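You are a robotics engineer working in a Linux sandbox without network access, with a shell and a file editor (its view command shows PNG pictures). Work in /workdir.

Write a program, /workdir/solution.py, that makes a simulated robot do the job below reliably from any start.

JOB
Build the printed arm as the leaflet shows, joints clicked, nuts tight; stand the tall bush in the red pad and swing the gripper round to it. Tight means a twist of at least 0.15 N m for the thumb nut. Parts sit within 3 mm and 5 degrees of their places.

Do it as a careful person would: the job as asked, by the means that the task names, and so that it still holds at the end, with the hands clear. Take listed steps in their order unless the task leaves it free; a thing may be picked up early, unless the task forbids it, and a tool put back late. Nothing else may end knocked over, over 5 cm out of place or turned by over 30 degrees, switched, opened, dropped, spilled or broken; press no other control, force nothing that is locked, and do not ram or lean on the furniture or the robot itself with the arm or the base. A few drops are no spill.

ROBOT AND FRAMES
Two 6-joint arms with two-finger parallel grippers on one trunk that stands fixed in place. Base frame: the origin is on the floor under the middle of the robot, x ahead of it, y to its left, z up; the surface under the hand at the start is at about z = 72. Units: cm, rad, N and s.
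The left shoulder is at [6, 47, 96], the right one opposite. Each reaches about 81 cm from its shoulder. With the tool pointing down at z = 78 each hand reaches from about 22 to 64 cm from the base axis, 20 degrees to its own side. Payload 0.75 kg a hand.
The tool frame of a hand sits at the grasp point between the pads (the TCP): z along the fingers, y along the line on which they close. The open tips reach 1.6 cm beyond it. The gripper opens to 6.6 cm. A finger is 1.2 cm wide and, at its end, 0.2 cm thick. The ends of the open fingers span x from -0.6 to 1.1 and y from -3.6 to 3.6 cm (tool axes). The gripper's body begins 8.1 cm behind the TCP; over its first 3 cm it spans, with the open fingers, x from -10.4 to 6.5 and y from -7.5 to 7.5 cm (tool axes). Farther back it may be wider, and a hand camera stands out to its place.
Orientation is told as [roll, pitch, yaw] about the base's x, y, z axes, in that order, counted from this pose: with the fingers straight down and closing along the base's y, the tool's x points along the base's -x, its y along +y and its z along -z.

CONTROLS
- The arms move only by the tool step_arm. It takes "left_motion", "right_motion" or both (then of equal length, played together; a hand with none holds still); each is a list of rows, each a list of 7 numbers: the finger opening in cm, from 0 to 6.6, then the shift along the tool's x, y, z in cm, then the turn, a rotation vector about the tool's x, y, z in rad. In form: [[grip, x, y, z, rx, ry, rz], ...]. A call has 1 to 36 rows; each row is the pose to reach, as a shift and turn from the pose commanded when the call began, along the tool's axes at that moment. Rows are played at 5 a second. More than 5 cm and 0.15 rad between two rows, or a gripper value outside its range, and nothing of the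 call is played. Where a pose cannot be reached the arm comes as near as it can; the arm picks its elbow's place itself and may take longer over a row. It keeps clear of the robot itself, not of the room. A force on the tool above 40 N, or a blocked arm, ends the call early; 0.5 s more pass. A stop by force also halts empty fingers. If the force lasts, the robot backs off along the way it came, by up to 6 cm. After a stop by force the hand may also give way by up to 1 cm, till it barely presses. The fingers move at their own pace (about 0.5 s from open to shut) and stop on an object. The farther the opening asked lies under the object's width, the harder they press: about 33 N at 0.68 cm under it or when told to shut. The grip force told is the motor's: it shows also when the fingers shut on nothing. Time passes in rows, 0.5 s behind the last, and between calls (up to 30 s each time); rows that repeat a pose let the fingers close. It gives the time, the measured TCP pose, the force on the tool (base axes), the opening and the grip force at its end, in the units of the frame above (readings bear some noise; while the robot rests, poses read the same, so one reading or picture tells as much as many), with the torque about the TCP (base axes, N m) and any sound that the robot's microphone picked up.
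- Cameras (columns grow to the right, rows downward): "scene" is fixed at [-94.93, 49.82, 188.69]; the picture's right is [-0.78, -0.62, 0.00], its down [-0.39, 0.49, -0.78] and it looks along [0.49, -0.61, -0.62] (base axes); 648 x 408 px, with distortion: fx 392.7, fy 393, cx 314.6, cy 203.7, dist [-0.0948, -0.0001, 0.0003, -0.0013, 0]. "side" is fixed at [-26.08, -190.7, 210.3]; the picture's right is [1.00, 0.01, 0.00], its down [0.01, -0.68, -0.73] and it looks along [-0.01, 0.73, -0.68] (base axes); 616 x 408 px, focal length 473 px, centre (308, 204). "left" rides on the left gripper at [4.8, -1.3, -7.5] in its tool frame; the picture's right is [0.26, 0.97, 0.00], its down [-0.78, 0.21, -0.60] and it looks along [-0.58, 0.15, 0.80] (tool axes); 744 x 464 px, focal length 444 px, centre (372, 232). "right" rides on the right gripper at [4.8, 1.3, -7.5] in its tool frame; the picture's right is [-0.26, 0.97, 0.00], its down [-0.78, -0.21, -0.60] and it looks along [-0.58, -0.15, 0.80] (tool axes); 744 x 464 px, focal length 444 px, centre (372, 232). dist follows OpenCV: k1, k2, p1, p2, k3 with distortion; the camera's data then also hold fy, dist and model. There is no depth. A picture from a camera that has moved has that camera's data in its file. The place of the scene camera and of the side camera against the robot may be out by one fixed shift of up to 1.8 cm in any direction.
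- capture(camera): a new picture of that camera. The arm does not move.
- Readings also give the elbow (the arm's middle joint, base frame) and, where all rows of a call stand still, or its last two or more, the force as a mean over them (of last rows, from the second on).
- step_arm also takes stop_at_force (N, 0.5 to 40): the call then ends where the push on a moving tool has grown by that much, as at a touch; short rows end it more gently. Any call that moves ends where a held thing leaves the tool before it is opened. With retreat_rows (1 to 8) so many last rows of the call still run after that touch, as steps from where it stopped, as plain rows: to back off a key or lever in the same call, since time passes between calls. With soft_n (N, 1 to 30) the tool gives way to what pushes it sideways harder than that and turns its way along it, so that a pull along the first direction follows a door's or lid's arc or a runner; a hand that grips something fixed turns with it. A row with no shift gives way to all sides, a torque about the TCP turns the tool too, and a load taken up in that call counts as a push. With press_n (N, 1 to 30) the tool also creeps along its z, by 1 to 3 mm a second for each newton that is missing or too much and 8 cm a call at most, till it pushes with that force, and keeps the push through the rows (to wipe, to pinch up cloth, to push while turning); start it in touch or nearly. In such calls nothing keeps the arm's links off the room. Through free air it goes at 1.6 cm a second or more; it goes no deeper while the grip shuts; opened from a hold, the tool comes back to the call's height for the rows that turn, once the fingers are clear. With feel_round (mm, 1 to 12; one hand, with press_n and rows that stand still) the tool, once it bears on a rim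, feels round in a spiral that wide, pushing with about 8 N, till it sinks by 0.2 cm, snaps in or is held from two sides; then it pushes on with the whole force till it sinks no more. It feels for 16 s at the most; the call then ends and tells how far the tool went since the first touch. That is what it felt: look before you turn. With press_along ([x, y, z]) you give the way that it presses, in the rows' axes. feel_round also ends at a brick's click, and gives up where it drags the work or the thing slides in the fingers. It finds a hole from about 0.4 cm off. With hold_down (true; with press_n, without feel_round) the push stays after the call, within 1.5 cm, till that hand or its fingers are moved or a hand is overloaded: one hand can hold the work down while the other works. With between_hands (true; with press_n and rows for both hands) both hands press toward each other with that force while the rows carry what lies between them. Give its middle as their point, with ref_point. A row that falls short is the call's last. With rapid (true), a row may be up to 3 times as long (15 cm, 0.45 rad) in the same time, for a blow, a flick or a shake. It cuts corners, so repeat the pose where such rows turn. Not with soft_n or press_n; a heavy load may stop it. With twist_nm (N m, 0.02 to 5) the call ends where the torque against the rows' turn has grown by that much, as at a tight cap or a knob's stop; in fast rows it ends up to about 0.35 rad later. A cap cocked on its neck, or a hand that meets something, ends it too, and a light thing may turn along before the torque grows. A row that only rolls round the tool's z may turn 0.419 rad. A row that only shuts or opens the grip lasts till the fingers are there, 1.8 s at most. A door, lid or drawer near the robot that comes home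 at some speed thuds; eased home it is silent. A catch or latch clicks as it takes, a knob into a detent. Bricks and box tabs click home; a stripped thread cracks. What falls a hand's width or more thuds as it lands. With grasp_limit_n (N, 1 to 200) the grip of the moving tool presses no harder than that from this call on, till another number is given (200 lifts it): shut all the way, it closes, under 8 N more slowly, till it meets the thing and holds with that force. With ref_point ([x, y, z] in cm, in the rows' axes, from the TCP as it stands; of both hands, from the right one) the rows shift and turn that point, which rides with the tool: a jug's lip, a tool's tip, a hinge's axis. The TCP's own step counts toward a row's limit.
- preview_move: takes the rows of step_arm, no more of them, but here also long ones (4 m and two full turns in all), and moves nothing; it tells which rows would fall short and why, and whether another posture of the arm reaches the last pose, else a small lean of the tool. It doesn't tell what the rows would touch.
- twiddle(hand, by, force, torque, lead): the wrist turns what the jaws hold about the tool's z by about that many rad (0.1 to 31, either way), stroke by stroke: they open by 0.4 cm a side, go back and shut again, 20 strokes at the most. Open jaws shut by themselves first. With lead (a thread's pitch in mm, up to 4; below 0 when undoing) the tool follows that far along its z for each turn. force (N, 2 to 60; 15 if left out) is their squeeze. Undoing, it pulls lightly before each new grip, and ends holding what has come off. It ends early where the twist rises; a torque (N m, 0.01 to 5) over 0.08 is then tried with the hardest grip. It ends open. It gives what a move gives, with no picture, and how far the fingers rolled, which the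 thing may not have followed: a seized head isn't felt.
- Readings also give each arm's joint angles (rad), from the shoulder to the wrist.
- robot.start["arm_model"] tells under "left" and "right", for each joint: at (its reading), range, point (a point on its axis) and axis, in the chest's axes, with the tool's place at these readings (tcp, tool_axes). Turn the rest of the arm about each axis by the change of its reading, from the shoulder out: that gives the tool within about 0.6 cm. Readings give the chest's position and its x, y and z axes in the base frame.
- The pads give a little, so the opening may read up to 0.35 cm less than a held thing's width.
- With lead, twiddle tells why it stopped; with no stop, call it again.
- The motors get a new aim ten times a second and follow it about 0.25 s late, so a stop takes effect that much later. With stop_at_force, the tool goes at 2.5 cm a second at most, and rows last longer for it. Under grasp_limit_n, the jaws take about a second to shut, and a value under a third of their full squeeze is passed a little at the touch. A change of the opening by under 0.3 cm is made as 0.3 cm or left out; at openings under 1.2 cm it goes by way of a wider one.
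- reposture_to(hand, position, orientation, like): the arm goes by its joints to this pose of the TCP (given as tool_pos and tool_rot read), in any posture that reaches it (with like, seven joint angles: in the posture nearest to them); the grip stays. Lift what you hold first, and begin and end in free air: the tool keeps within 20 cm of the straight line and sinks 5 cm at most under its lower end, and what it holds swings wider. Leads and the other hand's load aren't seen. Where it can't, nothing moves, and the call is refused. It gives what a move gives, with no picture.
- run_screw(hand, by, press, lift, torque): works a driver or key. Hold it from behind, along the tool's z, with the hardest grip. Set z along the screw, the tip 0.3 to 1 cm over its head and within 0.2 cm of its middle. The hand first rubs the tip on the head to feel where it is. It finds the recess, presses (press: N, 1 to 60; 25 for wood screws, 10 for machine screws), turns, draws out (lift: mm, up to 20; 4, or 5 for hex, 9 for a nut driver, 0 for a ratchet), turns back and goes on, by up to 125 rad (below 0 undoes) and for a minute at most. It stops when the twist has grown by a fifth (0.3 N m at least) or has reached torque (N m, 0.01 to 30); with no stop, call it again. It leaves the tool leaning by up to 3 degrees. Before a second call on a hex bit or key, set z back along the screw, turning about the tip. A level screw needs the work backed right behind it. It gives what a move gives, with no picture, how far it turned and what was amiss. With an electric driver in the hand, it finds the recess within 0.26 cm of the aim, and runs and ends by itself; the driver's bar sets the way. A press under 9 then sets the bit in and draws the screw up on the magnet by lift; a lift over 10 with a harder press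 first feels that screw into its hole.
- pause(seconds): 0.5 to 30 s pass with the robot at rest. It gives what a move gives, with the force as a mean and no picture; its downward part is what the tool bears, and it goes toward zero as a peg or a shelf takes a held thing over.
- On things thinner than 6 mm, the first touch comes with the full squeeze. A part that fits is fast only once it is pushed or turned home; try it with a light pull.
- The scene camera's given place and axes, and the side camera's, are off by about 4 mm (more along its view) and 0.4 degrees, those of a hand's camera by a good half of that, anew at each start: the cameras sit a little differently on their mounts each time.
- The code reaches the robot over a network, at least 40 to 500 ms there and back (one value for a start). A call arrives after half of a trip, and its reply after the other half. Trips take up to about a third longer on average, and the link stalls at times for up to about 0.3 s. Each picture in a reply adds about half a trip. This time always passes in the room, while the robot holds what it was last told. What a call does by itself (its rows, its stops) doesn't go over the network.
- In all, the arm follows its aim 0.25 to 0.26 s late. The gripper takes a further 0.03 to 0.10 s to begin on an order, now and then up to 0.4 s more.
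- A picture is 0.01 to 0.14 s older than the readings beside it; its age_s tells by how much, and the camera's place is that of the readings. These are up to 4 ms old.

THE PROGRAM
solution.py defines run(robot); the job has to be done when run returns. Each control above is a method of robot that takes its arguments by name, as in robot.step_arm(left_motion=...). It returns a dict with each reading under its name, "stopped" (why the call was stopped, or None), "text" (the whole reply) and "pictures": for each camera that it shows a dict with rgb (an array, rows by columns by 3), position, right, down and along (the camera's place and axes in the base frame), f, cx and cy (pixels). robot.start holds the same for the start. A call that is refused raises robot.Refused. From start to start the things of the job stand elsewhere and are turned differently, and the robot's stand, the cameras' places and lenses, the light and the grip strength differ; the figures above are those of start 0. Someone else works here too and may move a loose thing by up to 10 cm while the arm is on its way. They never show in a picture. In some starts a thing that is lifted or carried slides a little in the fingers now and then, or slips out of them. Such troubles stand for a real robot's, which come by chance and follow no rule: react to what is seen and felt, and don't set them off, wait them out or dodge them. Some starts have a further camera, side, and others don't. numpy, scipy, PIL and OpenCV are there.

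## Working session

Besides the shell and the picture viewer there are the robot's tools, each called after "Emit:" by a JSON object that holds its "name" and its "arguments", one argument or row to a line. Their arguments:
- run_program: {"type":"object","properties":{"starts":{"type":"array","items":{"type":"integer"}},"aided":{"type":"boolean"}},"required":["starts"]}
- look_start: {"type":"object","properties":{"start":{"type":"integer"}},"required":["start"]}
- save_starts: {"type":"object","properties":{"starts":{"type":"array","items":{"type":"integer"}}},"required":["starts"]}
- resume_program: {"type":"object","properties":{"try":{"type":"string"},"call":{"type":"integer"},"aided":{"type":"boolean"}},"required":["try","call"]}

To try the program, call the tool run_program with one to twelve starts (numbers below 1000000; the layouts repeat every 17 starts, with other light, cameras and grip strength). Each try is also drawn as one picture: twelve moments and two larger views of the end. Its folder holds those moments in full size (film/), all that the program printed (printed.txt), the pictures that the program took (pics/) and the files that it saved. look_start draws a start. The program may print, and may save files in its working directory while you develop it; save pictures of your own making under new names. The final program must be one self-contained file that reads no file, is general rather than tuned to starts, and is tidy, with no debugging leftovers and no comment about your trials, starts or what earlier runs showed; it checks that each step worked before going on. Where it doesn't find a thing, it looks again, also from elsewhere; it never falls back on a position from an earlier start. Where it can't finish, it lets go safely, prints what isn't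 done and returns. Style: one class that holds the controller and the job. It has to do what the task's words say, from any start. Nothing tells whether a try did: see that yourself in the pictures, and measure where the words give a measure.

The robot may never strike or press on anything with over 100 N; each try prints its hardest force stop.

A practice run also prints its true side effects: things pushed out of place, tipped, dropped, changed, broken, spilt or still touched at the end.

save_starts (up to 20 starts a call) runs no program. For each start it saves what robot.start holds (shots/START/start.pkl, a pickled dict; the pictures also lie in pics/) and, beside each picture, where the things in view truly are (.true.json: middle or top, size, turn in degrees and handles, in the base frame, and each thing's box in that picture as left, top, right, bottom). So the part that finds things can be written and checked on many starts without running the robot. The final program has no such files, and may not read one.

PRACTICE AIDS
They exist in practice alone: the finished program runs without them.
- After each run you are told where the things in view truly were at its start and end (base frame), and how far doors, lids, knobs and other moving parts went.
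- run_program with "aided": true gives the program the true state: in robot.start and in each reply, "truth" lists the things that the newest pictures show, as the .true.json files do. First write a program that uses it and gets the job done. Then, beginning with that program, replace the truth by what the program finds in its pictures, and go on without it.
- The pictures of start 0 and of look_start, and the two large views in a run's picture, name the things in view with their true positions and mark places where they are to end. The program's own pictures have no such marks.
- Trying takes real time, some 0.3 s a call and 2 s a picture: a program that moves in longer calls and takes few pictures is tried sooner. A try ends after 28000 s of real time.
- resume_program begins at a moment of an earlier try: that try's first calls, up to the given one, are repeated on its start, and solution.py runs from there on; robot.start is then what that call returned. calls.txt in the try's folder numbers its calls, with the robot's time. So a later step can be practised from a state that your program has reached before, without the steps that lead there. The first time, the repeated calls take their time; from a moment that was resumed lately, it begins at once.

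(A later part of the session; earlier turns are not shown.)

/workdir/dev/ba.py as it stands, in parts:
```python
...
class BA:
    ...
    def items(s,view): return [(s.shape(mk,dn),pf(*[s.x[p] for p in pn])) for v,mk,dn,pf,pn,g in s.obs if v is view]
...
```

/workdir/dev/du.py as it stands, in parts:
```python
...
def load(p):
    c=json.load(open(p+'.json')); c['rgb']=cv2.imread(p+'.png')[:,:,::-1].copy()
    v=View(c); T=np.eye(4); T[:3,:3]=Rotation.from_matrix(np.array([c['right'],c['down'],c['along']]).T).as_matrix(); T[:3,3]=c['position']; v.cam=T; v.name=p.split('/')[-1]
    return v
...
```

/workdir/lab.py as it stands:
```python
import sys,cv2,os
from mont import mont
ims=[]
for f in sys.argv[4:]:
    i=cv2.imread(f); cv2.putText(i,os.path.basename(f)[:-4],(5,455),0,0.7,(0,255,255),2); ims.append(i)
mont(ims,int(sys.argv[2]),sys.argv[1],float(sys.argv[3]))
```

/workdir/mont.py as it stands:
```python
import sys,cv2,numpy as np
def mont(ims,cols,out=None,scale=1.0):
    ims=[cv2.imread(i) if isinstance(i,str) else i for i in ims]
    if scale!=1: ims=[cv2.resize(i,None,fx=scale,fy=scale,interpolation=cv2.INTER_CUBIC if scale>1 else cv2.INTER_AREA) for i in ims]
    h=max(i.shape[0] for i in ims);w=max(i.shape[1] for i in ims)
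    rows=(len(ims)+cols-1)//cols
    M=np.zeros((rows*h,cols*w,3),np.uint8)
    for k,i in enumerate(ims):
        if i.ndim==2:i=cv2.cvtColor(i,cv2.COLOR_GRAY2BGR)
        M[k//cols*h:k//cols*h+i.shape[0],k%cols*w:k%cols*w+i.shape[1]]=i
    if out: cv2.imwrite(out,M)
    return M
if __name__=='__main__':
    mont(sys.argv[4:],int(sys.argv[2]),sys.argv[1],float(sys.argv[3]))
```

```bash
cd /workdir && cat dev/du.py dev/ba.py && cat dev/t5.py && cat dev/e4.py
```

```text
import json,sys,pickle
sys.path.insert(0,'/workdir')
from geo import *
from mont import mont
def load(p):
    c=json.load(open(p+'.json')); c['rgb']=cv2.imread(p+'.png')[:,:,::-1].copy()
    v=View(c); T=np.eye(4); T[:3,:3]=Rotation.from_matrix(np.array([c['right'],c['down'],c['along']]).T).as_matrix(); T[:3,3]=c['position']; v.cam=T; v.name=p.split('/')[-1]
    return v
def draw(v,items,S=2,crop=None,pad=25):
    im=cv2.resize(v.rgb[:,:,::-1].copy(),None,fx=S,fy=S,interpolation=cv2.INTER_CUBIC); allp=[]
    for sh,T in items:
        i,n=v.edges_of(sh,T,[(s,t,0) for s,t in items if s is not sh]); px=v.pixels(carry(T,sh.edges[i,:3])); allp.append(px)
        if not len(px): continue
        o,w=v.match(px,n,1.0)
        for p,ww in zip(px,w): cv2.circle(im,tuple(np.round(((p+.5)*S-.5)*16).astype(int)),12,(255,0,255) if ww>.25 else (0,255,255),-1,cv2.LINE_AA,4)
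    if crop:
        a=np.concatenate(allp)
        if len(a):
            lo=np.maximum(a.min(0)-pad,0).astype(int)*S;hi=(a.max(0)+pad).astype(int)*S; im=im[lo[1]:hi[1],lo[0]:hi[0]].copy()
    cv2.putText(im,v.name,(3,12),0,0.45,(0,255,255),1)
    return im
def tile(ims,out,W=1800):
    rows=[];cur=[];w=0
    for i in ims:
        if w+i.shape[1]>W and cur: rows.append(cur);cur=[];w=0
        cur.append(i);w+=i.shape[1]
    rows.append(cur); H=sum(max(i.shape[0] for i in r) for r in rows); W=max(sum(i.shape[1] for i in r) for r in rows)
    M=np.zeros((H,W,3),np.uint8);y=0
    for r in rows:
        x=0
        for i in r: M[y:y+i.shape[0],x:x+i.shape[1]]=i;x+=i.shape[1]
        y+=max(i.shape[0] for i in r)
    cv2.imwrite(out,M)
from du import *
def mount(side):  # side +1 right
    R=Rotation.from_matrix(np.array([[-0.2555*side,0.9668,0],[-0.7759,-0.2053*side,-0.5965],[-0.5767,-0.1524*side,0.8026]]).T).as_matrix()
    T=shift(4.75,1.28*side,-7.46);T[:3,:3]=R;return T
class BA:
    def __init__(s): s.x={};s.x0={};s.sig={};s.obs=[];s.cache={}
    def par(s,n,x,sig,x0=None): s.x[n]=np.array(x,float);s.x0[n]=np.array(x if x0 is None else x0,float);s.sig[n]=np.ones(len(s.x[n]))*sig
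    def add(s,view,mk,dn,posef,pn,group=None): s.obs.append((view,mk,dn,posef,pn,group))
    def shape(s,mk,dn,x=None):
        x=s.x[dn] if x is None else x; k=(mk,x.tobytes())
        if k not in s.cache: s.cache[k]=mk(x)
        return s.cache[k]
    def items(s,view): return [(s.shape(mk,dn),pf(*[s.x[p] for p in pn])) for v,mk,dn,pf,pn,g in s.obs if v is view]
    def step(s,blur,frozen=(),extra=None):
        s.cache={}
        names=[n for n in s.x if n not in frozen];off={};N=0
        for n in names: off[n]=N;N+=len(s.x[n])
        H=np.zeros((N,N));b=np.zeros(N);s.score={}
        for n in names:
            i=np.arange(len(s.x[n]))+off[n];H[i,i]+=1/s.sig[n]**2;b[i]+=(s.x0[n]-s.x[n])/s.sig[n]**2
        its={}
        for v,mk,dn,pf,pn,g in s.obs:
            if id(v) not in its: its[id(v)]=s.items(v)
            sh=s.shape(mk,dn);T=pf(*[s.x[p] for p in pn])
            if not v.within(carry(T,sh.edges[::5,:3])).any(): continue
            i,nr=v.edges_of(sh,T,[(a,t,0.03) for a,t in its[id(v)] if a is not sh or not np.allclose(t,T)])
            if len(i)<8: continue
            px=v.pixels(carry(T,sh.edges[i,:3]));o,w=v.match(px,nr,blur);s.score[(v.name,dn)]=(len(i),w.mean(),np.sqrt((w*o*o).sum()/(w.sum()+1e-9)))
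            J=[];idx=[]
            for a,p in enumerate(pn):
                if p in frozen: continue
                for k in range(len(s.x[p])):
                    xs=[s.x[q].copy() for q in pn];xs[a][k]+=1e-4
                    J.append(np.sum((v.pixels(carry(pf(*xs),sh.edges[i,:3]))-px)*nr,1)/1e-4);idx.append(off[p]+k)
            if dn not in frozen:
                for k in range(len(s.x[dn])):
                    x=s.x[dn].copy();x[k]+=1e-5;s2=s.shape(mk,dn,x)
                    if s2.edges.shape!=sh.edges.shape: continue
                    j=np.sum((v.pixels(carry(T,s2.edges[i,:3]))-px)*nr,1)/1e-5
                    if np.abs(j).max()>3000: continue
                    J.append(j);idx.append(off[dn]+k)
            if not J: continue
            J=np.array(J).T;idx=np.array(idx);w=w/max(blur,1)**2
            H[np.ix_(idx,idx)]+=J.T@(J*w[:,None]);b[idx]+=J.T@(w*o)
        if extra: extra(H,b,off)
        d=np.linalg.solve(H,b)
        for n in names: s.x[n]+=d[off[n]:off[n]+len(s.x[n])]
        s.H=H;s.off=off
        return np.mean([a[1] for a in s.score.values()])
def lines(segs,n=25):
    sh=Shape.__new__(Shape);rows=[]
    for a,b,n in segs:
        a,b=np.array(a,float),np.array(b,float);p=a+(np.arange(n)[:,None]+.5)/n*(b-a);rows.append(np.c_[p,np.tile(np.r_[unit(b-a),X,-X,0],(n,1))])
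    sh.edges=np.concatenate(rows);sh.planes=[];sh.corners=[];return sh
def jaw(s):
    sec=lambda z,x0,x1,y0,y1:[(x,s*y,z) for x in(x0,x1) for y in(y0,y1)]
    return Shape(hulls=[sec(1.61,-.15,.83,0,.25)+sec(-4.3,-2.25,2.05,.56,2.72),sec(-4.3,-2.25,2.3,.5,2.6)+sec(-4.9,-2.5,3.0,.5,2.7)+sec(-8.1,-3,3.0,.6,2.9)])
JAW={1:jaw(1),-1:jaw(-1)}
def cover(v,M,g,margin=0.06): v.covers=[(JAW[s],inverse(M)@shift(0,s*g/2),margin) for s in(1,-1)]
def field(v,blur):
    gx,gy=v.slope;E=[]
    for k in range(8):
        c,s=np.cos(k*np.pi/8),np.sin(k*np.pi/8)
        a=np.maximum(norm(gx*c+gy*s,axis=2)-1.5*norm(gx*s-gy*c,axis=2)-1.2*v.grain,0);a=(a/(a+3*v.grain+2)).astype(np.float32)
        E.append(cv2.GaussianBlur(cv2.dilate(a,np.ones((blur|1,blur|1))),(0,0),blur/2))
    return np.array(E)
def shiftsearch(v,items,R=40,blur=3):
    if not hasattr(v,'E'): v.E=field(v,blur)
    P=[];K=[]
    for sh,T in items:
        if not v.within(carry(T,sh.edges[::5,:3])).any(): continue
        i,n=v.edges_of(sh,T);P.append(v.pixels(carry(T,sh.edges[i,:3])));K.append(np.round(np.arctan2(n[:,1],n[:,0])/(np.pi/8)).astype(int)%8)
    P=np.concatenate(P);K=np.concatenate(K);st=max(1,len(P)//600);P=P[::st];K=K[::st]
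    g=np.stack(np.meshgrid(np.arange(-R,R+1,2),np.arange(-R,R+1,2)),-1).reshape(-1,1,2)
    q=np.clip(np.round(P+g).astype(int),0,v.size-1);s=v.E[K,q[...,1],q[...,0]].mean(1);b=s.argmax();return s[b],g[b,0]
from t4 import *
old=pickle.load(open('ba0.pkl','rb'))
fixed=dict(foot=dict(a=4.8,b=2.2),clamp=dict(a=3.4,b=1.1),column=dict(a=1.9,b=1.2),bracket=dict(a=3.1,y0=-2.6,y1=2.6,sr=.25),cap=dict(r=1.2),nut=dict(r=1.1),finger=dict(r0=.8),hub=dict(sr=.25,pr=.25,s=3.6),upper=dict(r0=2.),fore=dict(r0=1.5),body=dict(r0=1.2),stand=dict(z1=-1.))
ba=BA()
for n in DIM:
    x=old[n]*(1 if n in('stand','hub','bush','foot','motor') else 1.025);sig=np.ones(len(x))*.15
    for i,k in enumerate(DIM[n]):
        if k=='ang': x[i]=old[n][i]
        if k in fixed.get(n,{}): x[i]=fixed[n][k];sig[i]=0.002 if k in('sr','pr','z1') else 0.01
    if n=='stand':
        d=P(zip(DIM[n],x));d.update(z0=-1.5,bz=-10.8,rz=-10.4,tz=-10.8);x=np.array(list(d.values()))
    DIM[n].update(zip(DIM[n],x));ba.par(n,x,sig)
tr=json.load(open('../shots/0/pics/000_left.true.json'))['things'];objs=[]
for k,t in enumerate(tr):
    n=NM[t['name']]
    if n=='motor': continue
    ba.par(f'o{k}',tablepose(n,t),[.05,.05,.006]);objs.append((n,f'o{k}'))
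ba.par('st',[52.5,-.5,-np.pi/2,83.2],[1,1,.03,.5]);ba.par('hubang',[.26],.1)
SP=lambda p:shift(p[0],p[1],p[3])@turn(Z*p[2])
V=[];ALL=[]
for f in sorted(glob.glob('../runs/005_start0/pics/*t.png')):
    v=load(f[:-4]);side=1 if 'right' in f else -1;V.append(v)
    cover(v,mount(side)@pose_of([-0.03,.28,-.19,-.005,0,0] if side>0 else [-.0,.06,.3,-.004,0,0]),6.6,.1)
    ba.par(v.name,old[v.name],[1]*3+[.07]*3,np.zeros(6))
    for n,o in objs:
        if n=='bush' and int(v.name[:3])>33: continue
        ba.add(v,MK[n],n,lambda c,p,v=v:inverse(v.cam@pose_of(c))@flat(p),[v.name,o])
    ba.add(v,MK['stand'],'stand',lambda c,p,v=v:inverse(v.cam@pose_of(c))@SP(p),[v.name,'st'])
    ba.add(v,MK['hub'],'hub',lambda c,p,a,v=v:inverse(v.cam@pose_of(c))@SP(p)@turn(Z*a[0]),[v.name,'st','hubang'])
dims=list(DIM)
for bl in (20,20,16,16,12,12,10,8,8,6,6): print(round(ba.step(bl,dims),3),end=' ')
for bl in (8,6,6,5,5,4,4,3,3,2,2,1.5,1.5,1,1): print(round(ba.step(bl),3),end=' ')
for n in DIM: print(n,{k:round(float(x),3) for k,x in zip(DIM[n],ba.x[n])})
print(ba.x['st'],ba.x['hubang'])
for v in V:
    s=[(k[1],a) for k,a in ba.score.items() if k[0]==v.name and a[0]>40];print(v.name[:5],' '.join('%s%.1f'%(k[:3],a[1]) for k,a in s),end=' | ')
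pickle.dump(ba.x,open('ba1.pkl','wb'))
tile([draw(v,ba.items(v),1) for v in [V[i] for i in (2,6,12,17,27,36)]],'../v/a.png',1500)
def run(robot):
    b=B(robot) if robot else None
    V=lambda *a,**k:visit(b,*a,**k)
    P=np.array([38,6,93.])
    if b: b.move('right',(30,-22,100))
    p,R=lookpose('right',P+[0,0,7],32,1.1,0.95,0,(0,-0.08))
    print(p,ik('right',p,R))
    if not b: return
    b.move('right',p,R,hold=2)
    for yaw,g in [(1.1,6.6),(1.1,0),(1.1-np.pi/2,6.6),(1.1-np.pi,6.6),(1.1-np.pi,2),(1.1-1.5*np.pi,6.6)]:
        r=b.move('left',P,tilted(yaw,0),g=g,hold=3); print(r['left_tool_pos'],r['left_tool_rot'],r['left_grip_width'],r['stopped'])
        b.cap('right');b.cap('left')
    p,R=lookpose('right',P+[0,0,2],19,1.1,0.95,0,(0,-0.08))
    b.move('left',P,tilted(1.1-np.pi,0),g=6.6,hold=3)
    b.move('right',p,R,hold=2)
    for yaw,g in [(1.1-np.pi,6.6),(1.1-np.pi,0),(1.1-np.pi/2,4),(1.1-np.pi*3/4,6.6)]:
        r=b.move('left',P,tilted(yaw,0),g=g,hold=3); print(r['left_tool_pos'],r['left_tool_rot'],r['left_grip_width'],r['stopped'])
        b.cap('right');b.cap('left')
```

```bash
cd /workdir && ls runs/004_start0/pics runs/005_start0/pics runs/006_start1/pics runs/003_start0/pics | grep png | tr '\n' ' '; cat shots/0/pics/000_scene.true.json | head -c 6000; cat dev/t4.py; cat dev/t6.py
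```

```text
000_left.png 000_right.png 000_scene.png 000_side.png 002_right.png 004_right.png 007_right.png 009_right.png 000_left.png 000_right.png 000_scene.png 000_side.png 004_right.png 006_right.png 009_right.png 011_right.png 014_right.png 016_right.png 019_right.png 021_right.png 024_right.png 026_right.png 029_right.png 031_right.png 000_left.png 000_right.png 000_scene.png 000_side.png 005_right.png 007_right.png 010_right.png 012_right.png 015_right.png 020_right.png 022_right.png 025_right.png 027_right.png 030_right.png 032_right.png 035_right.png 037_right.png 040_right.png 043_right.png 045_right.png 048_right.png 051_right.png 054_right.png 056_right.png 059_right.png 061_right.png 064_right.png 066_right.png 073_left.png 075_left.png 078_left.png 083_left.png 085_left.png 088_left.png 090_left.png 093_left.png 095_left.png 097_left.png 100_left.png 102_left.png 107_left.png 110_left.png 112_left.png 114_left.png 117_left.png 119_left.png 000_left.png 000_right.png 000_scene.png 000_side.png 005_right.png 006_left.png 009_right.png 010_left.png 012_right.png 013_left.png 016_right.png 017_left.png 019_right.png 020_left.png 023_right.png 024_left.png 029_right.png 030_left.png 032_right.png 033_left.png 036_right.png 037_left.png 039_right.png 040_left.png {"time_s": 0.0, "things": [{"name": "arm foot", "centre": [55.3, 15.9, 73.2], "size": [9.7, 4.5, 2.5], "yaw": -66.0, "tilt": 0, "foot_top_z": [72.0, 74.5], "box": [80, 235, 102, 254]}, {"name": "gear motor", "centre": [43.8, 7.7, 73.9], "size": [5.0, 3.7, 9.6], "yaw": -120.0, "tilt": 89, "foot_top_z": [71.8, 75.9], "box": [113, 233, 127, 252]}, {"name": "motor clamp", "centre": [31.3, -3.5, 72.5], "size": [6.8, 2.2, 1.0], "yaw": -93.0, "tilt": 0, "foot_top_z": [72.0, 73.0], "box": [152, 238, 168, 251]},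 {"name": "tall bush", "centre": [29.1, -19.5, 73.8], "size": [2.1, 2.1, 3.6], "yaw": -100.0, "tilt": 0, "foot_top_z": [72.0, 75.6], "box": [189, 221, 195, 227]}, {"name": "arm column", "centre": [63.6, 7.4, 76.6], "size": [3.8, 2.4, 9.3], "yaw": -106.0, "tilt": 0, "foot_top_z": [72.0, 81.3], "box": [91, 210, 102, 231]}, {"name": "shoulder bracket", "centre": [67.9, 16.5, 75.6], "size": [6.2, 5.2, 7.3], "yaw": -92.0, "tilt": 0, "foot_top_z": [72.0, 79.3], "box": [64, 218, 86, 241]}, {"name": "upper arm", "centre": [55.1, -27.5, 73.6], "size": [12.9, 5.4, 3.3], "yaw": -90.0, "tilt": 0, "foot_top_z": [72.0, 75.3], "box": [161, 188, 186, 204]}, {"name": "forearm", "centre": [48.8, -25.5, 73.2], "size": [5.2, 14.9, 2.4], "yaw": -12.0, "tilt": 0, "foot_top_z": [72.0, 74.4], "box": [163, 193, 191, 212]}, {"name": "elbow cap", "centre": [32.5, -13.1, 72.7], "size": [2.4, 2.4, 1.4], "yaw": -96.0, "tilt": 0, "foot_top_z": [72.0, 73.4], "box": [174, 228, 180, 234]}, {"name": "gripper body", "centre": [38.9, -21.4, 73.2], "size": [5.8, 4.2, 2.4], "yaw": -101.0, "tilt": 0, "foot_top_z": [72.0, 74.4], "box": [178, 212, 191, 222]}, {"name": "gripper finger", "centre": [37.1, -28.5, 72.6], "size": [1.6, 7.2, 1.2], "yaw": -93.0, "tilt": 0, "foot_top_z": [72.0, 73.2], "box": [192, 206, 203, 214]}, {"name": "gripper finger", "centre": [37.1, -32.9, 72.6], "size": [1.6, 7.2, 1.2], "yaw": -78.0, "tilt": 0, "foot_top_z": [72.0, 73.2], "box": [198, 202, 206, 207]}, {"name": "thumb nut", "centre": [40.7, 29.3, 72.7], "size": [2.2, 2.2, 1.4], "yaw": 143.0, "tilt": 0, "foot_top_z": [72.0, 73.4], "box": [74, 276, 81, 282]}, {"name": "thumb nut", "centre": [35.4, 8.6, 72.7], "size": [2.2, 2.2, 1.4], "yaw": -177.0, "tilt": 0, "foot_top_z": [72.0, 73.4], "box": [127, 253, 133, 259]}, {"name": "thumb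 nut", "centre": [41.4, 22.0, 72.7], "size": [2.2, 2.2, 1.4], "yaw": -163.0, "tilt": 0, "foot_top_z": [72.0, 73.4], "box": [90, 264, 96, 270]}, {"name": "thumb nut", "centre": [35.8, 20.8, 72.7], "size": [2.2, 2.2, 1.4], "yaw": -177.0, "tilt": 0, "foot_top_z": [72.0, 73.4], "box": [100, 269, 106, 275]}]}from ba import *; import models0 as m; import glob,os
from models0 import DIM,P
m.DIM['stand'].update(x0=-8.7,x1=5.9,b=3.65,z1=-1.0,z0=-1.5,bz=-10.8,px0=-7.4,px1=4.6,py=2.7,rx=7.0,ry=-11.8,rz=-10.4,tz=-10.8)
def stand(d):
    p=[(box(d.x0,d.x1,-d.b,d.b),d.z0,d.z1),(box(d.x0,d.x1,-d.b,d.b),-11.2,d.bz),(disc(d.rx,d.ry,d.ro),d.tz,d.rz)]
    return Shape(p,[(disc(d.rx,d.ry,d.ri),d.rz,1)]+[(disc(x,y,d.sr),d.z1+0.05,1) for x in(d.px0,d.px1) for y in(d.py,-d.py)])
m.stand=stand
NM={'arm foot':'foot','gear motor':'motor','motor clamp':'clamp','tall bush':'bush','arm column':'column','shoulder bracket':'bracket','upper arm':'upper','forearm':'fore','elbow cap':'cap','gripper body':'body','gripper finger':'finger','thumb nut':'nut'}
MK={n:(lambda x,n=n:getattr(m,n)(P(zip(DIM[n],x)))) for n in DIM}
def tablepose(n,t):
    sh=m.make(n);c=np.concatenate(sh.corners);c=(c.min(0)+c.max(0))/2
    a=np.radians(t['yaw']);o=np.array(t['centre'])-carry(turn(Z*a),c*[1,1,0]);return [o[0],o[1],a]
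flat=lambda p:shift(p[0],p[1],72)@turn(Z*p[2])
if __name__=='__main__':
    ba=BA()
    for n in DIM: ba.par(n,list(DIM[n].values()),0.15)
    tr=json.load(open('../shots/0/pics/000_left.true.json'))['things'];objs=[]
    for k,t in enumerate(tr):
        n=NM[t['name']]
        if n=='motor': continue
        ba.par(f'o{k}',tablepose(n,t),[.1,.1,.01]);objs.append((n,f'o{k}'))
    ba.par('st',[52.5,-.5,-np.pi/2],[.5,.5,.03]);ba.par('hubang',[.25],.1)
    SP=lambda p:shift(p[0],p[1],83.2)@turn(Z*p[2])
    V=[]
    for f in sorted(glob.glob('../runs/005_start0/pics/*t.png')):
        v=load(f[:-4]);side=1 if 'right' in f else -1;V.append(v)
        cover(v,mount(side)@pose_of([-0.03,.28,-.19,-.005,0,0] if side>0 else [-.0,.06,.3,-.004,0,0]),6.6,.1)
        ba.par(v.name,np.zeros(6),[1]*3+[.07]*3)
        for n,o in objs:
            if n=='bush' and int(v.name[:3])>33: continue
            ba.add(v,MK[n],n,lambda c,p,v=v:inverse(v.cam@pose_of(c))@flat(p),[v.name,o])
        ba.add(v,MK['stand'],'stand',lambda c,p,v=v:inverse(v.cam@pose_of(c))@SP(p),[v.name,'st'])
        ba.add(v,MK['hub'],'hub',lambda c,p,a,v=v:inverse(v.cam@pose_of(c))@SP(p)@turn(Z*a[0]),[v.name,'st','hubang'])
        best=(-1,)
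        for r in np.radians([-2,0,2] if side>0 else [-7,-5,-3]):
            ba.x[v.name][:]=[0,0,0,0,0,r];s,g=shiftsearch(v,ba.items(v),36,5)
            if s>best[0]: best=(s,r,g)
        s,r,g=best;ba.x[v.name][:]=[0,0,0,g[1]/444,-g[0]/444,r]
    fr=[n for n in ba.x if not n[0].isdigit()]
    for bl in (8,6,4): print(ba.step(bl,fr))
    for bl in (8,6,6,5,5,4,4,3,3,2,2,1.5,1.5,1,1): print(round(ba.step(bl),3),end=' ')
    for n in DIM: print(n,{k:round(float(x),3) for k,x in zip(DIM[n],ba.x[n])})
    print(ba.x['st'],ba.x['hubang'])
    pickle.dump(ba.x,open('ba0.pkl','wb'))
    tile([draw(v,ba.items(v),1) for v in [V[i] for i in (0,1,2,6,12,17,21,27,36,39,41,43)]],'../v/a.png',2300)
from ba import *; import glob,lib0
from scipy.optimize import least_squares
np.set_printoptions(linewidth=200,suppress=True,precision=2)
x=pickle.load(open('ba1.pkl','rb'))
for side,h,m in((1,'right',[-0.03,.28,-.19,-.005,0,0]),(-1,'left',[-.0,.06,.3,-.004,0,0])):
    D=[]
    for f in sorted(glob.glob(f'../runs/005_start0/pics/*{h}.png')):
        v=load(f[:-4]);Tr=v.cam@inverse(mount(side));Tt=v.cam@pose_of(x[v.name])@inverse(mount(side)@pose_of(m))
        q=lib0.ik(h,Tr[:3,3],Tr[:3,:3]);qt=lib0.ik(h,Tt[:3,3],Tt[:3,:3]);e=step_of(inverse(Tr)@Tt)
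        print(v.name,q[[0,1,3,4,5,6]],'dp',Tt[:3,3]-Tr[:3,3],'tool',e[:3],np.degrees(e[3:]).round(1),'dq',np.degrees(qt-q)[[0,1,3,4,5,6]].round(1))
```

View /workdir/start0/pics/000_side.png

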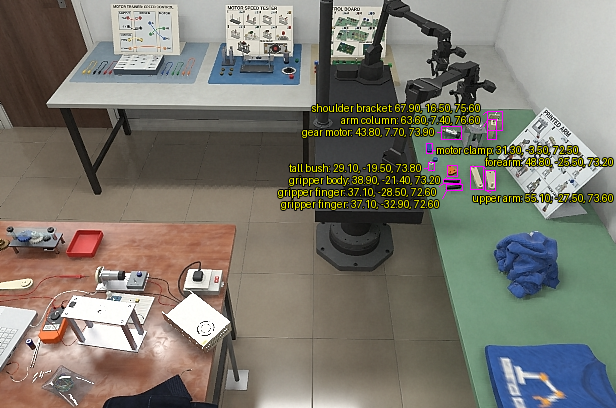

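```bash
cd /workdir && python lab.py v/a.png 3 0.9 runs/004_start0/pics/0{04,06,09,11,14,16,19,21,24,26,29,31}_right.png && python lab.py v/b.png 5 0.52 runs/005_start0/pics/0{05,07,10,12,15,20,22,25,27,30,32,35,37,40,43,45,48,51,54,56,59,61,64,66}_right.png && python lab.py v/c.png 4 0.65 runs/005_start0/pics/{073,075,078,083,085,088,090,093,095,097,100,102,107,110,112,114,117,119}_left.png
```

```text
(no output)
```

View /workdir/v/a.png

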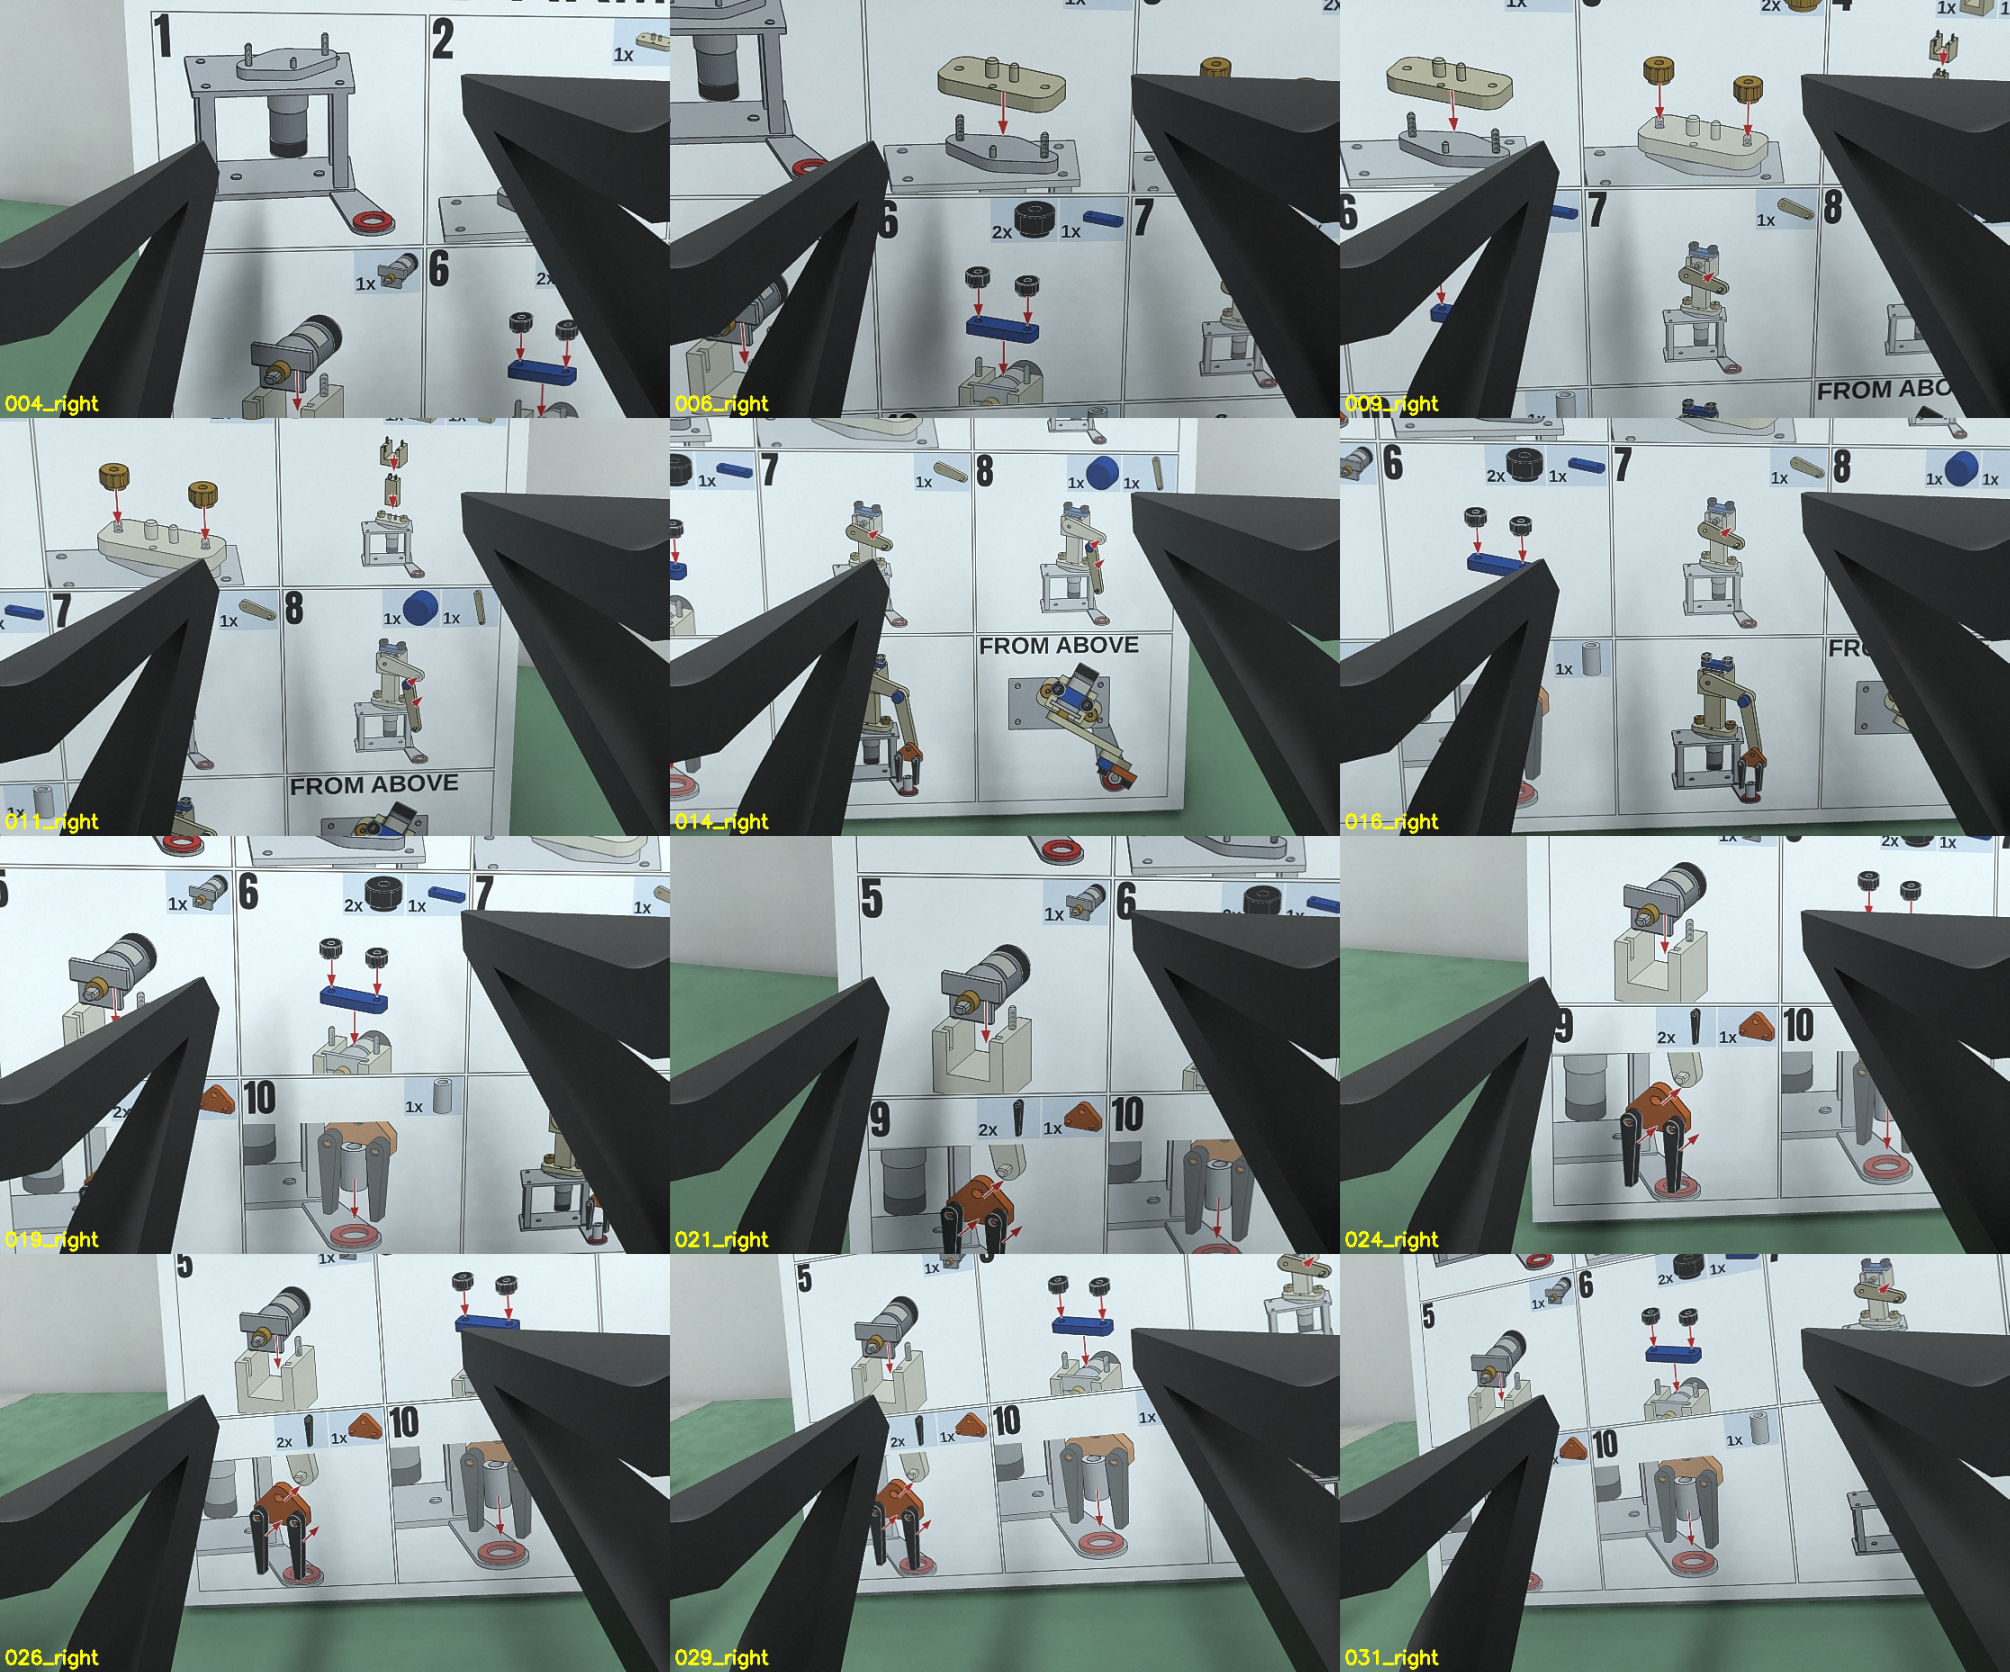

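View /workdir/v/c.png

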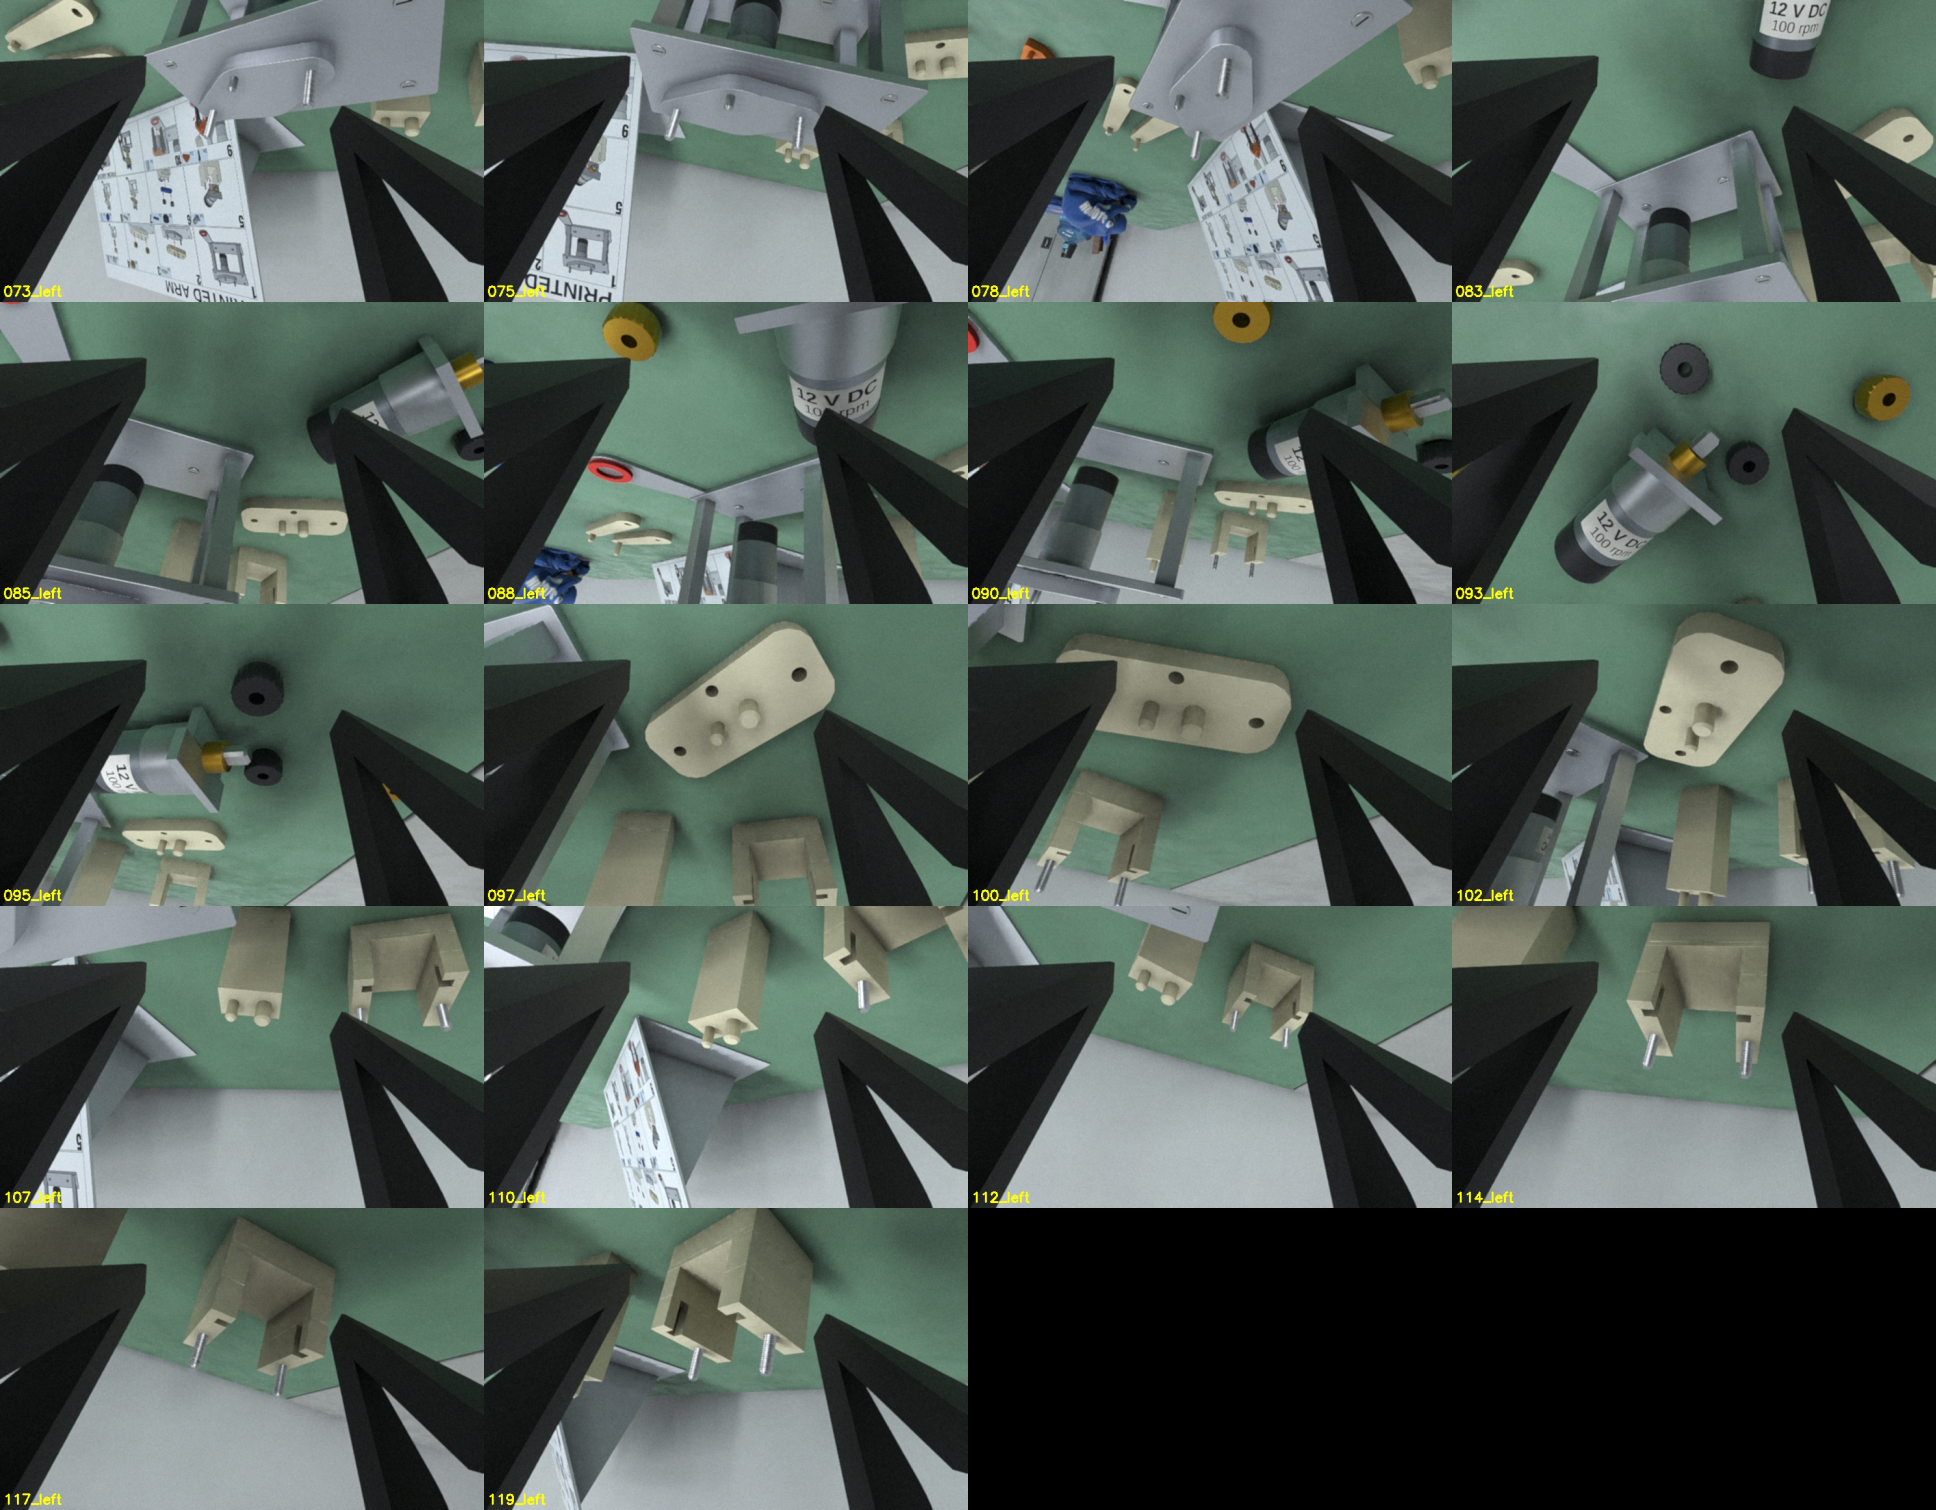

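View /workdir/v/b.png

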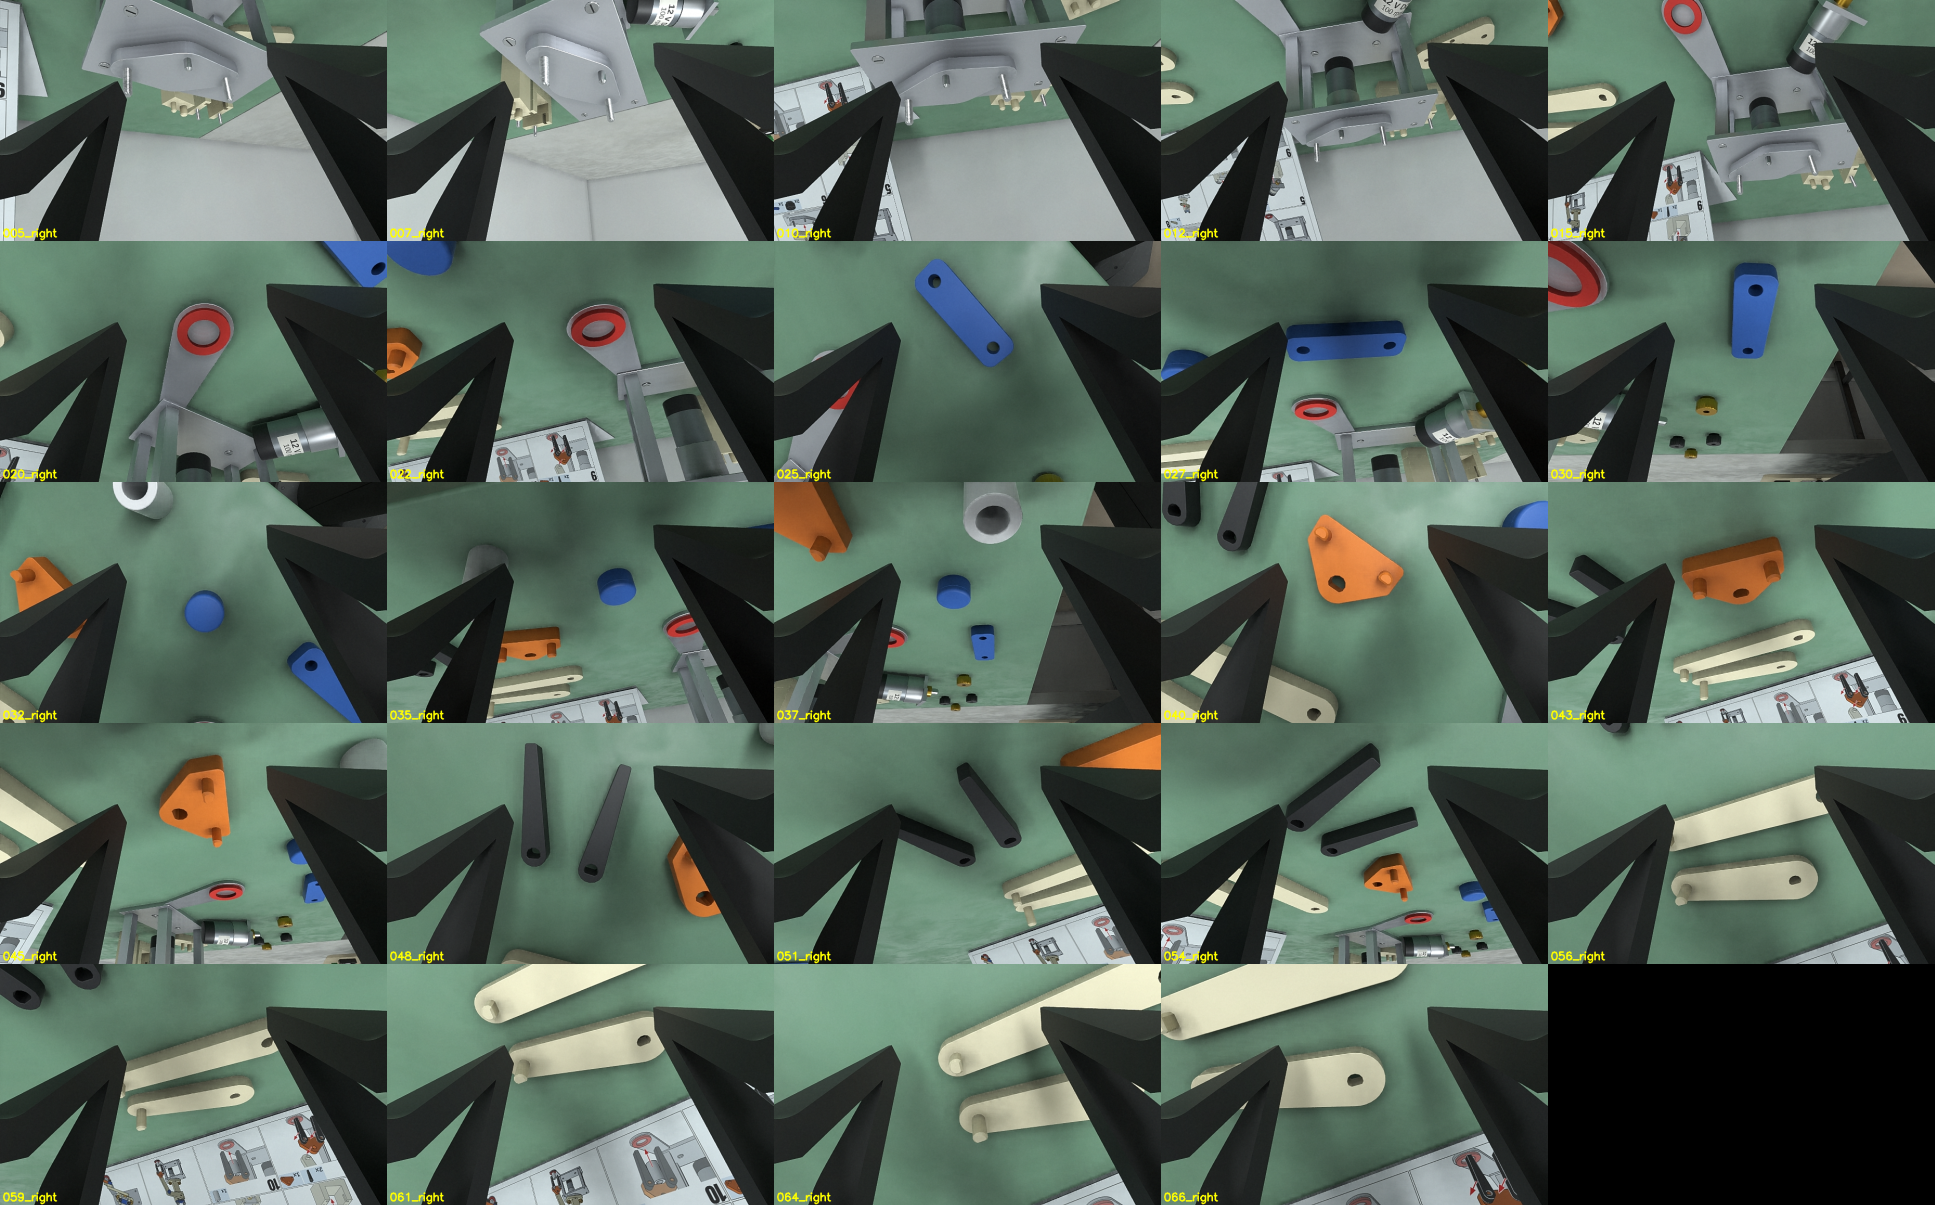

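```bash
cd /workdir && python - <<'E'
import json,glob
import numpy as np
for s in range(17):
    d={}
    for f in glob.glob(f'shots/{s}/pics/*.true.json'):
        for t in json.load(open(f))['things']:
            d[(t['name'],tuple(t['centre']))]=t
    o=[]
    for (n,c),t in sorted(d.items()):
        if n in('arm foot','gear motor','arm column','shoulder bracket','upper arm','forearm','waist hub','motor clamp'):
            sh=np.array([6,47 if n in('arm foot','gear motor','arm column','shoulder bracket','motor clamp') else -47]);v=np.array(c[:2])-sh
            o.append('%s(%.0f,%.0f r%.0f az%.0f y%.0f)'%(n.split()[-1][:4],c[0],c[1],np.hypot(*v),np.degrees(np.arctan2(v[1],v[0])),t['yaw']))
    print(s,' '.join(o))
E
python - <<'E'
import pickle
d=pickle.load(open('/workdir/shots/0/start.pkl','rb'))
print(d.keys())
for j in d['arm_model']['left']['joints'] if 'joints' in d['arm_model']['left'] else [d['arm_model']['left']]: print(j)
E
```

```text
0 colu(64,7 r70 az-35 y-106) foot(55,16 r58 az-32 y-66) fore(49,-26 r48 az27 y-12) moto(44,8 r55 az-46 y-120) clam(31,-4 r56 az-63 y-93) brac(68,16 r69 az-26 y-92) arm(55,-28 r53 az22 y-90)
1 colu(67,10 r71 az-32 y-87) foot(50,16 r54 az-35 y-96) fore(50,-20 r51 az32 y0) moto(44,5 r56 az-48 y-103) clam(33,-6 r59 az-63 y-63) brac(66,18 r67 az-26 y-114) arm(56,-18 r58 az30 y-86)
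2 colu(59,10 r65 az-35 y-120) foot(48,17 r52 az-36 y-61) fore(50,-20 r52 az32 y7) moto(42,2 r57 az-51 y-100) clam(36,-9 r64 az-62 y-90) brac(60,24 r59 az-23 y-77) arm(59,-20 r59 az27 y-90)
dict_keys(['stopped', 'text', 't', 'left_tool_pos', 'left_tool_rot', 'left_force', 'left_moment', 'left_grip_width', 'left_grasp_force', 'left_joint angles', 'left_elbow', 'right_tool_pos', 'right_tool_rot', 'right_force', 'right_moment', 'right_grip_width', 'right_grasp_force', 'right_joint angles', 'right_elbow', 'chest position', 'chest axes', 'pictures', 'arm_model'])
{'at': [0.8971, 0.24225, 0.0, 1.40674, -0.00087, 1.50919, 0.89378], 'range': [[-3.05433, 3.05433], [-1.81514, 1.22173], [0.0, 0.0], [0.03491, 3.10669], [-3.05433, 3.05433], [-1.8326, 2.19911], [-3.05433, 3.05433]], 'point': [[6.0, 47.0, -4.8], [6.0, 47.0, 0.0], [6.0, 47.0, 0.0], [14.1, 36.86, 27.7], [26.54, 21.28, 26.14], [32.76, 13.49, 25.35], [32.65, 13.63, 14.88]], 'axis': [[0.0, 0.0, -1.0], [0.7815, 0.6239, 0.0], [0.0, 0.0, 0.0], [0.7815, 0.6239, 0.0], [-0.622, 0.7791, 0.0781], [0.7816, 0.6238, 0.0009], [0.0096, -0.0136, 0.9999]], 'slides': [False, False, False, False, False, False, False], 'tcp': [32.57, 13.76, 5.38], 'tool_axes': [[-1.0, 0.0026, 0.0089], [0.0027, 0.9999, 0.0135], [-0.0088, 0.0136, -0.9999]]}Traceback (most recent call last):
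  File "<stdin>", line 12, in <module>
KeyError: 'yaw'
```

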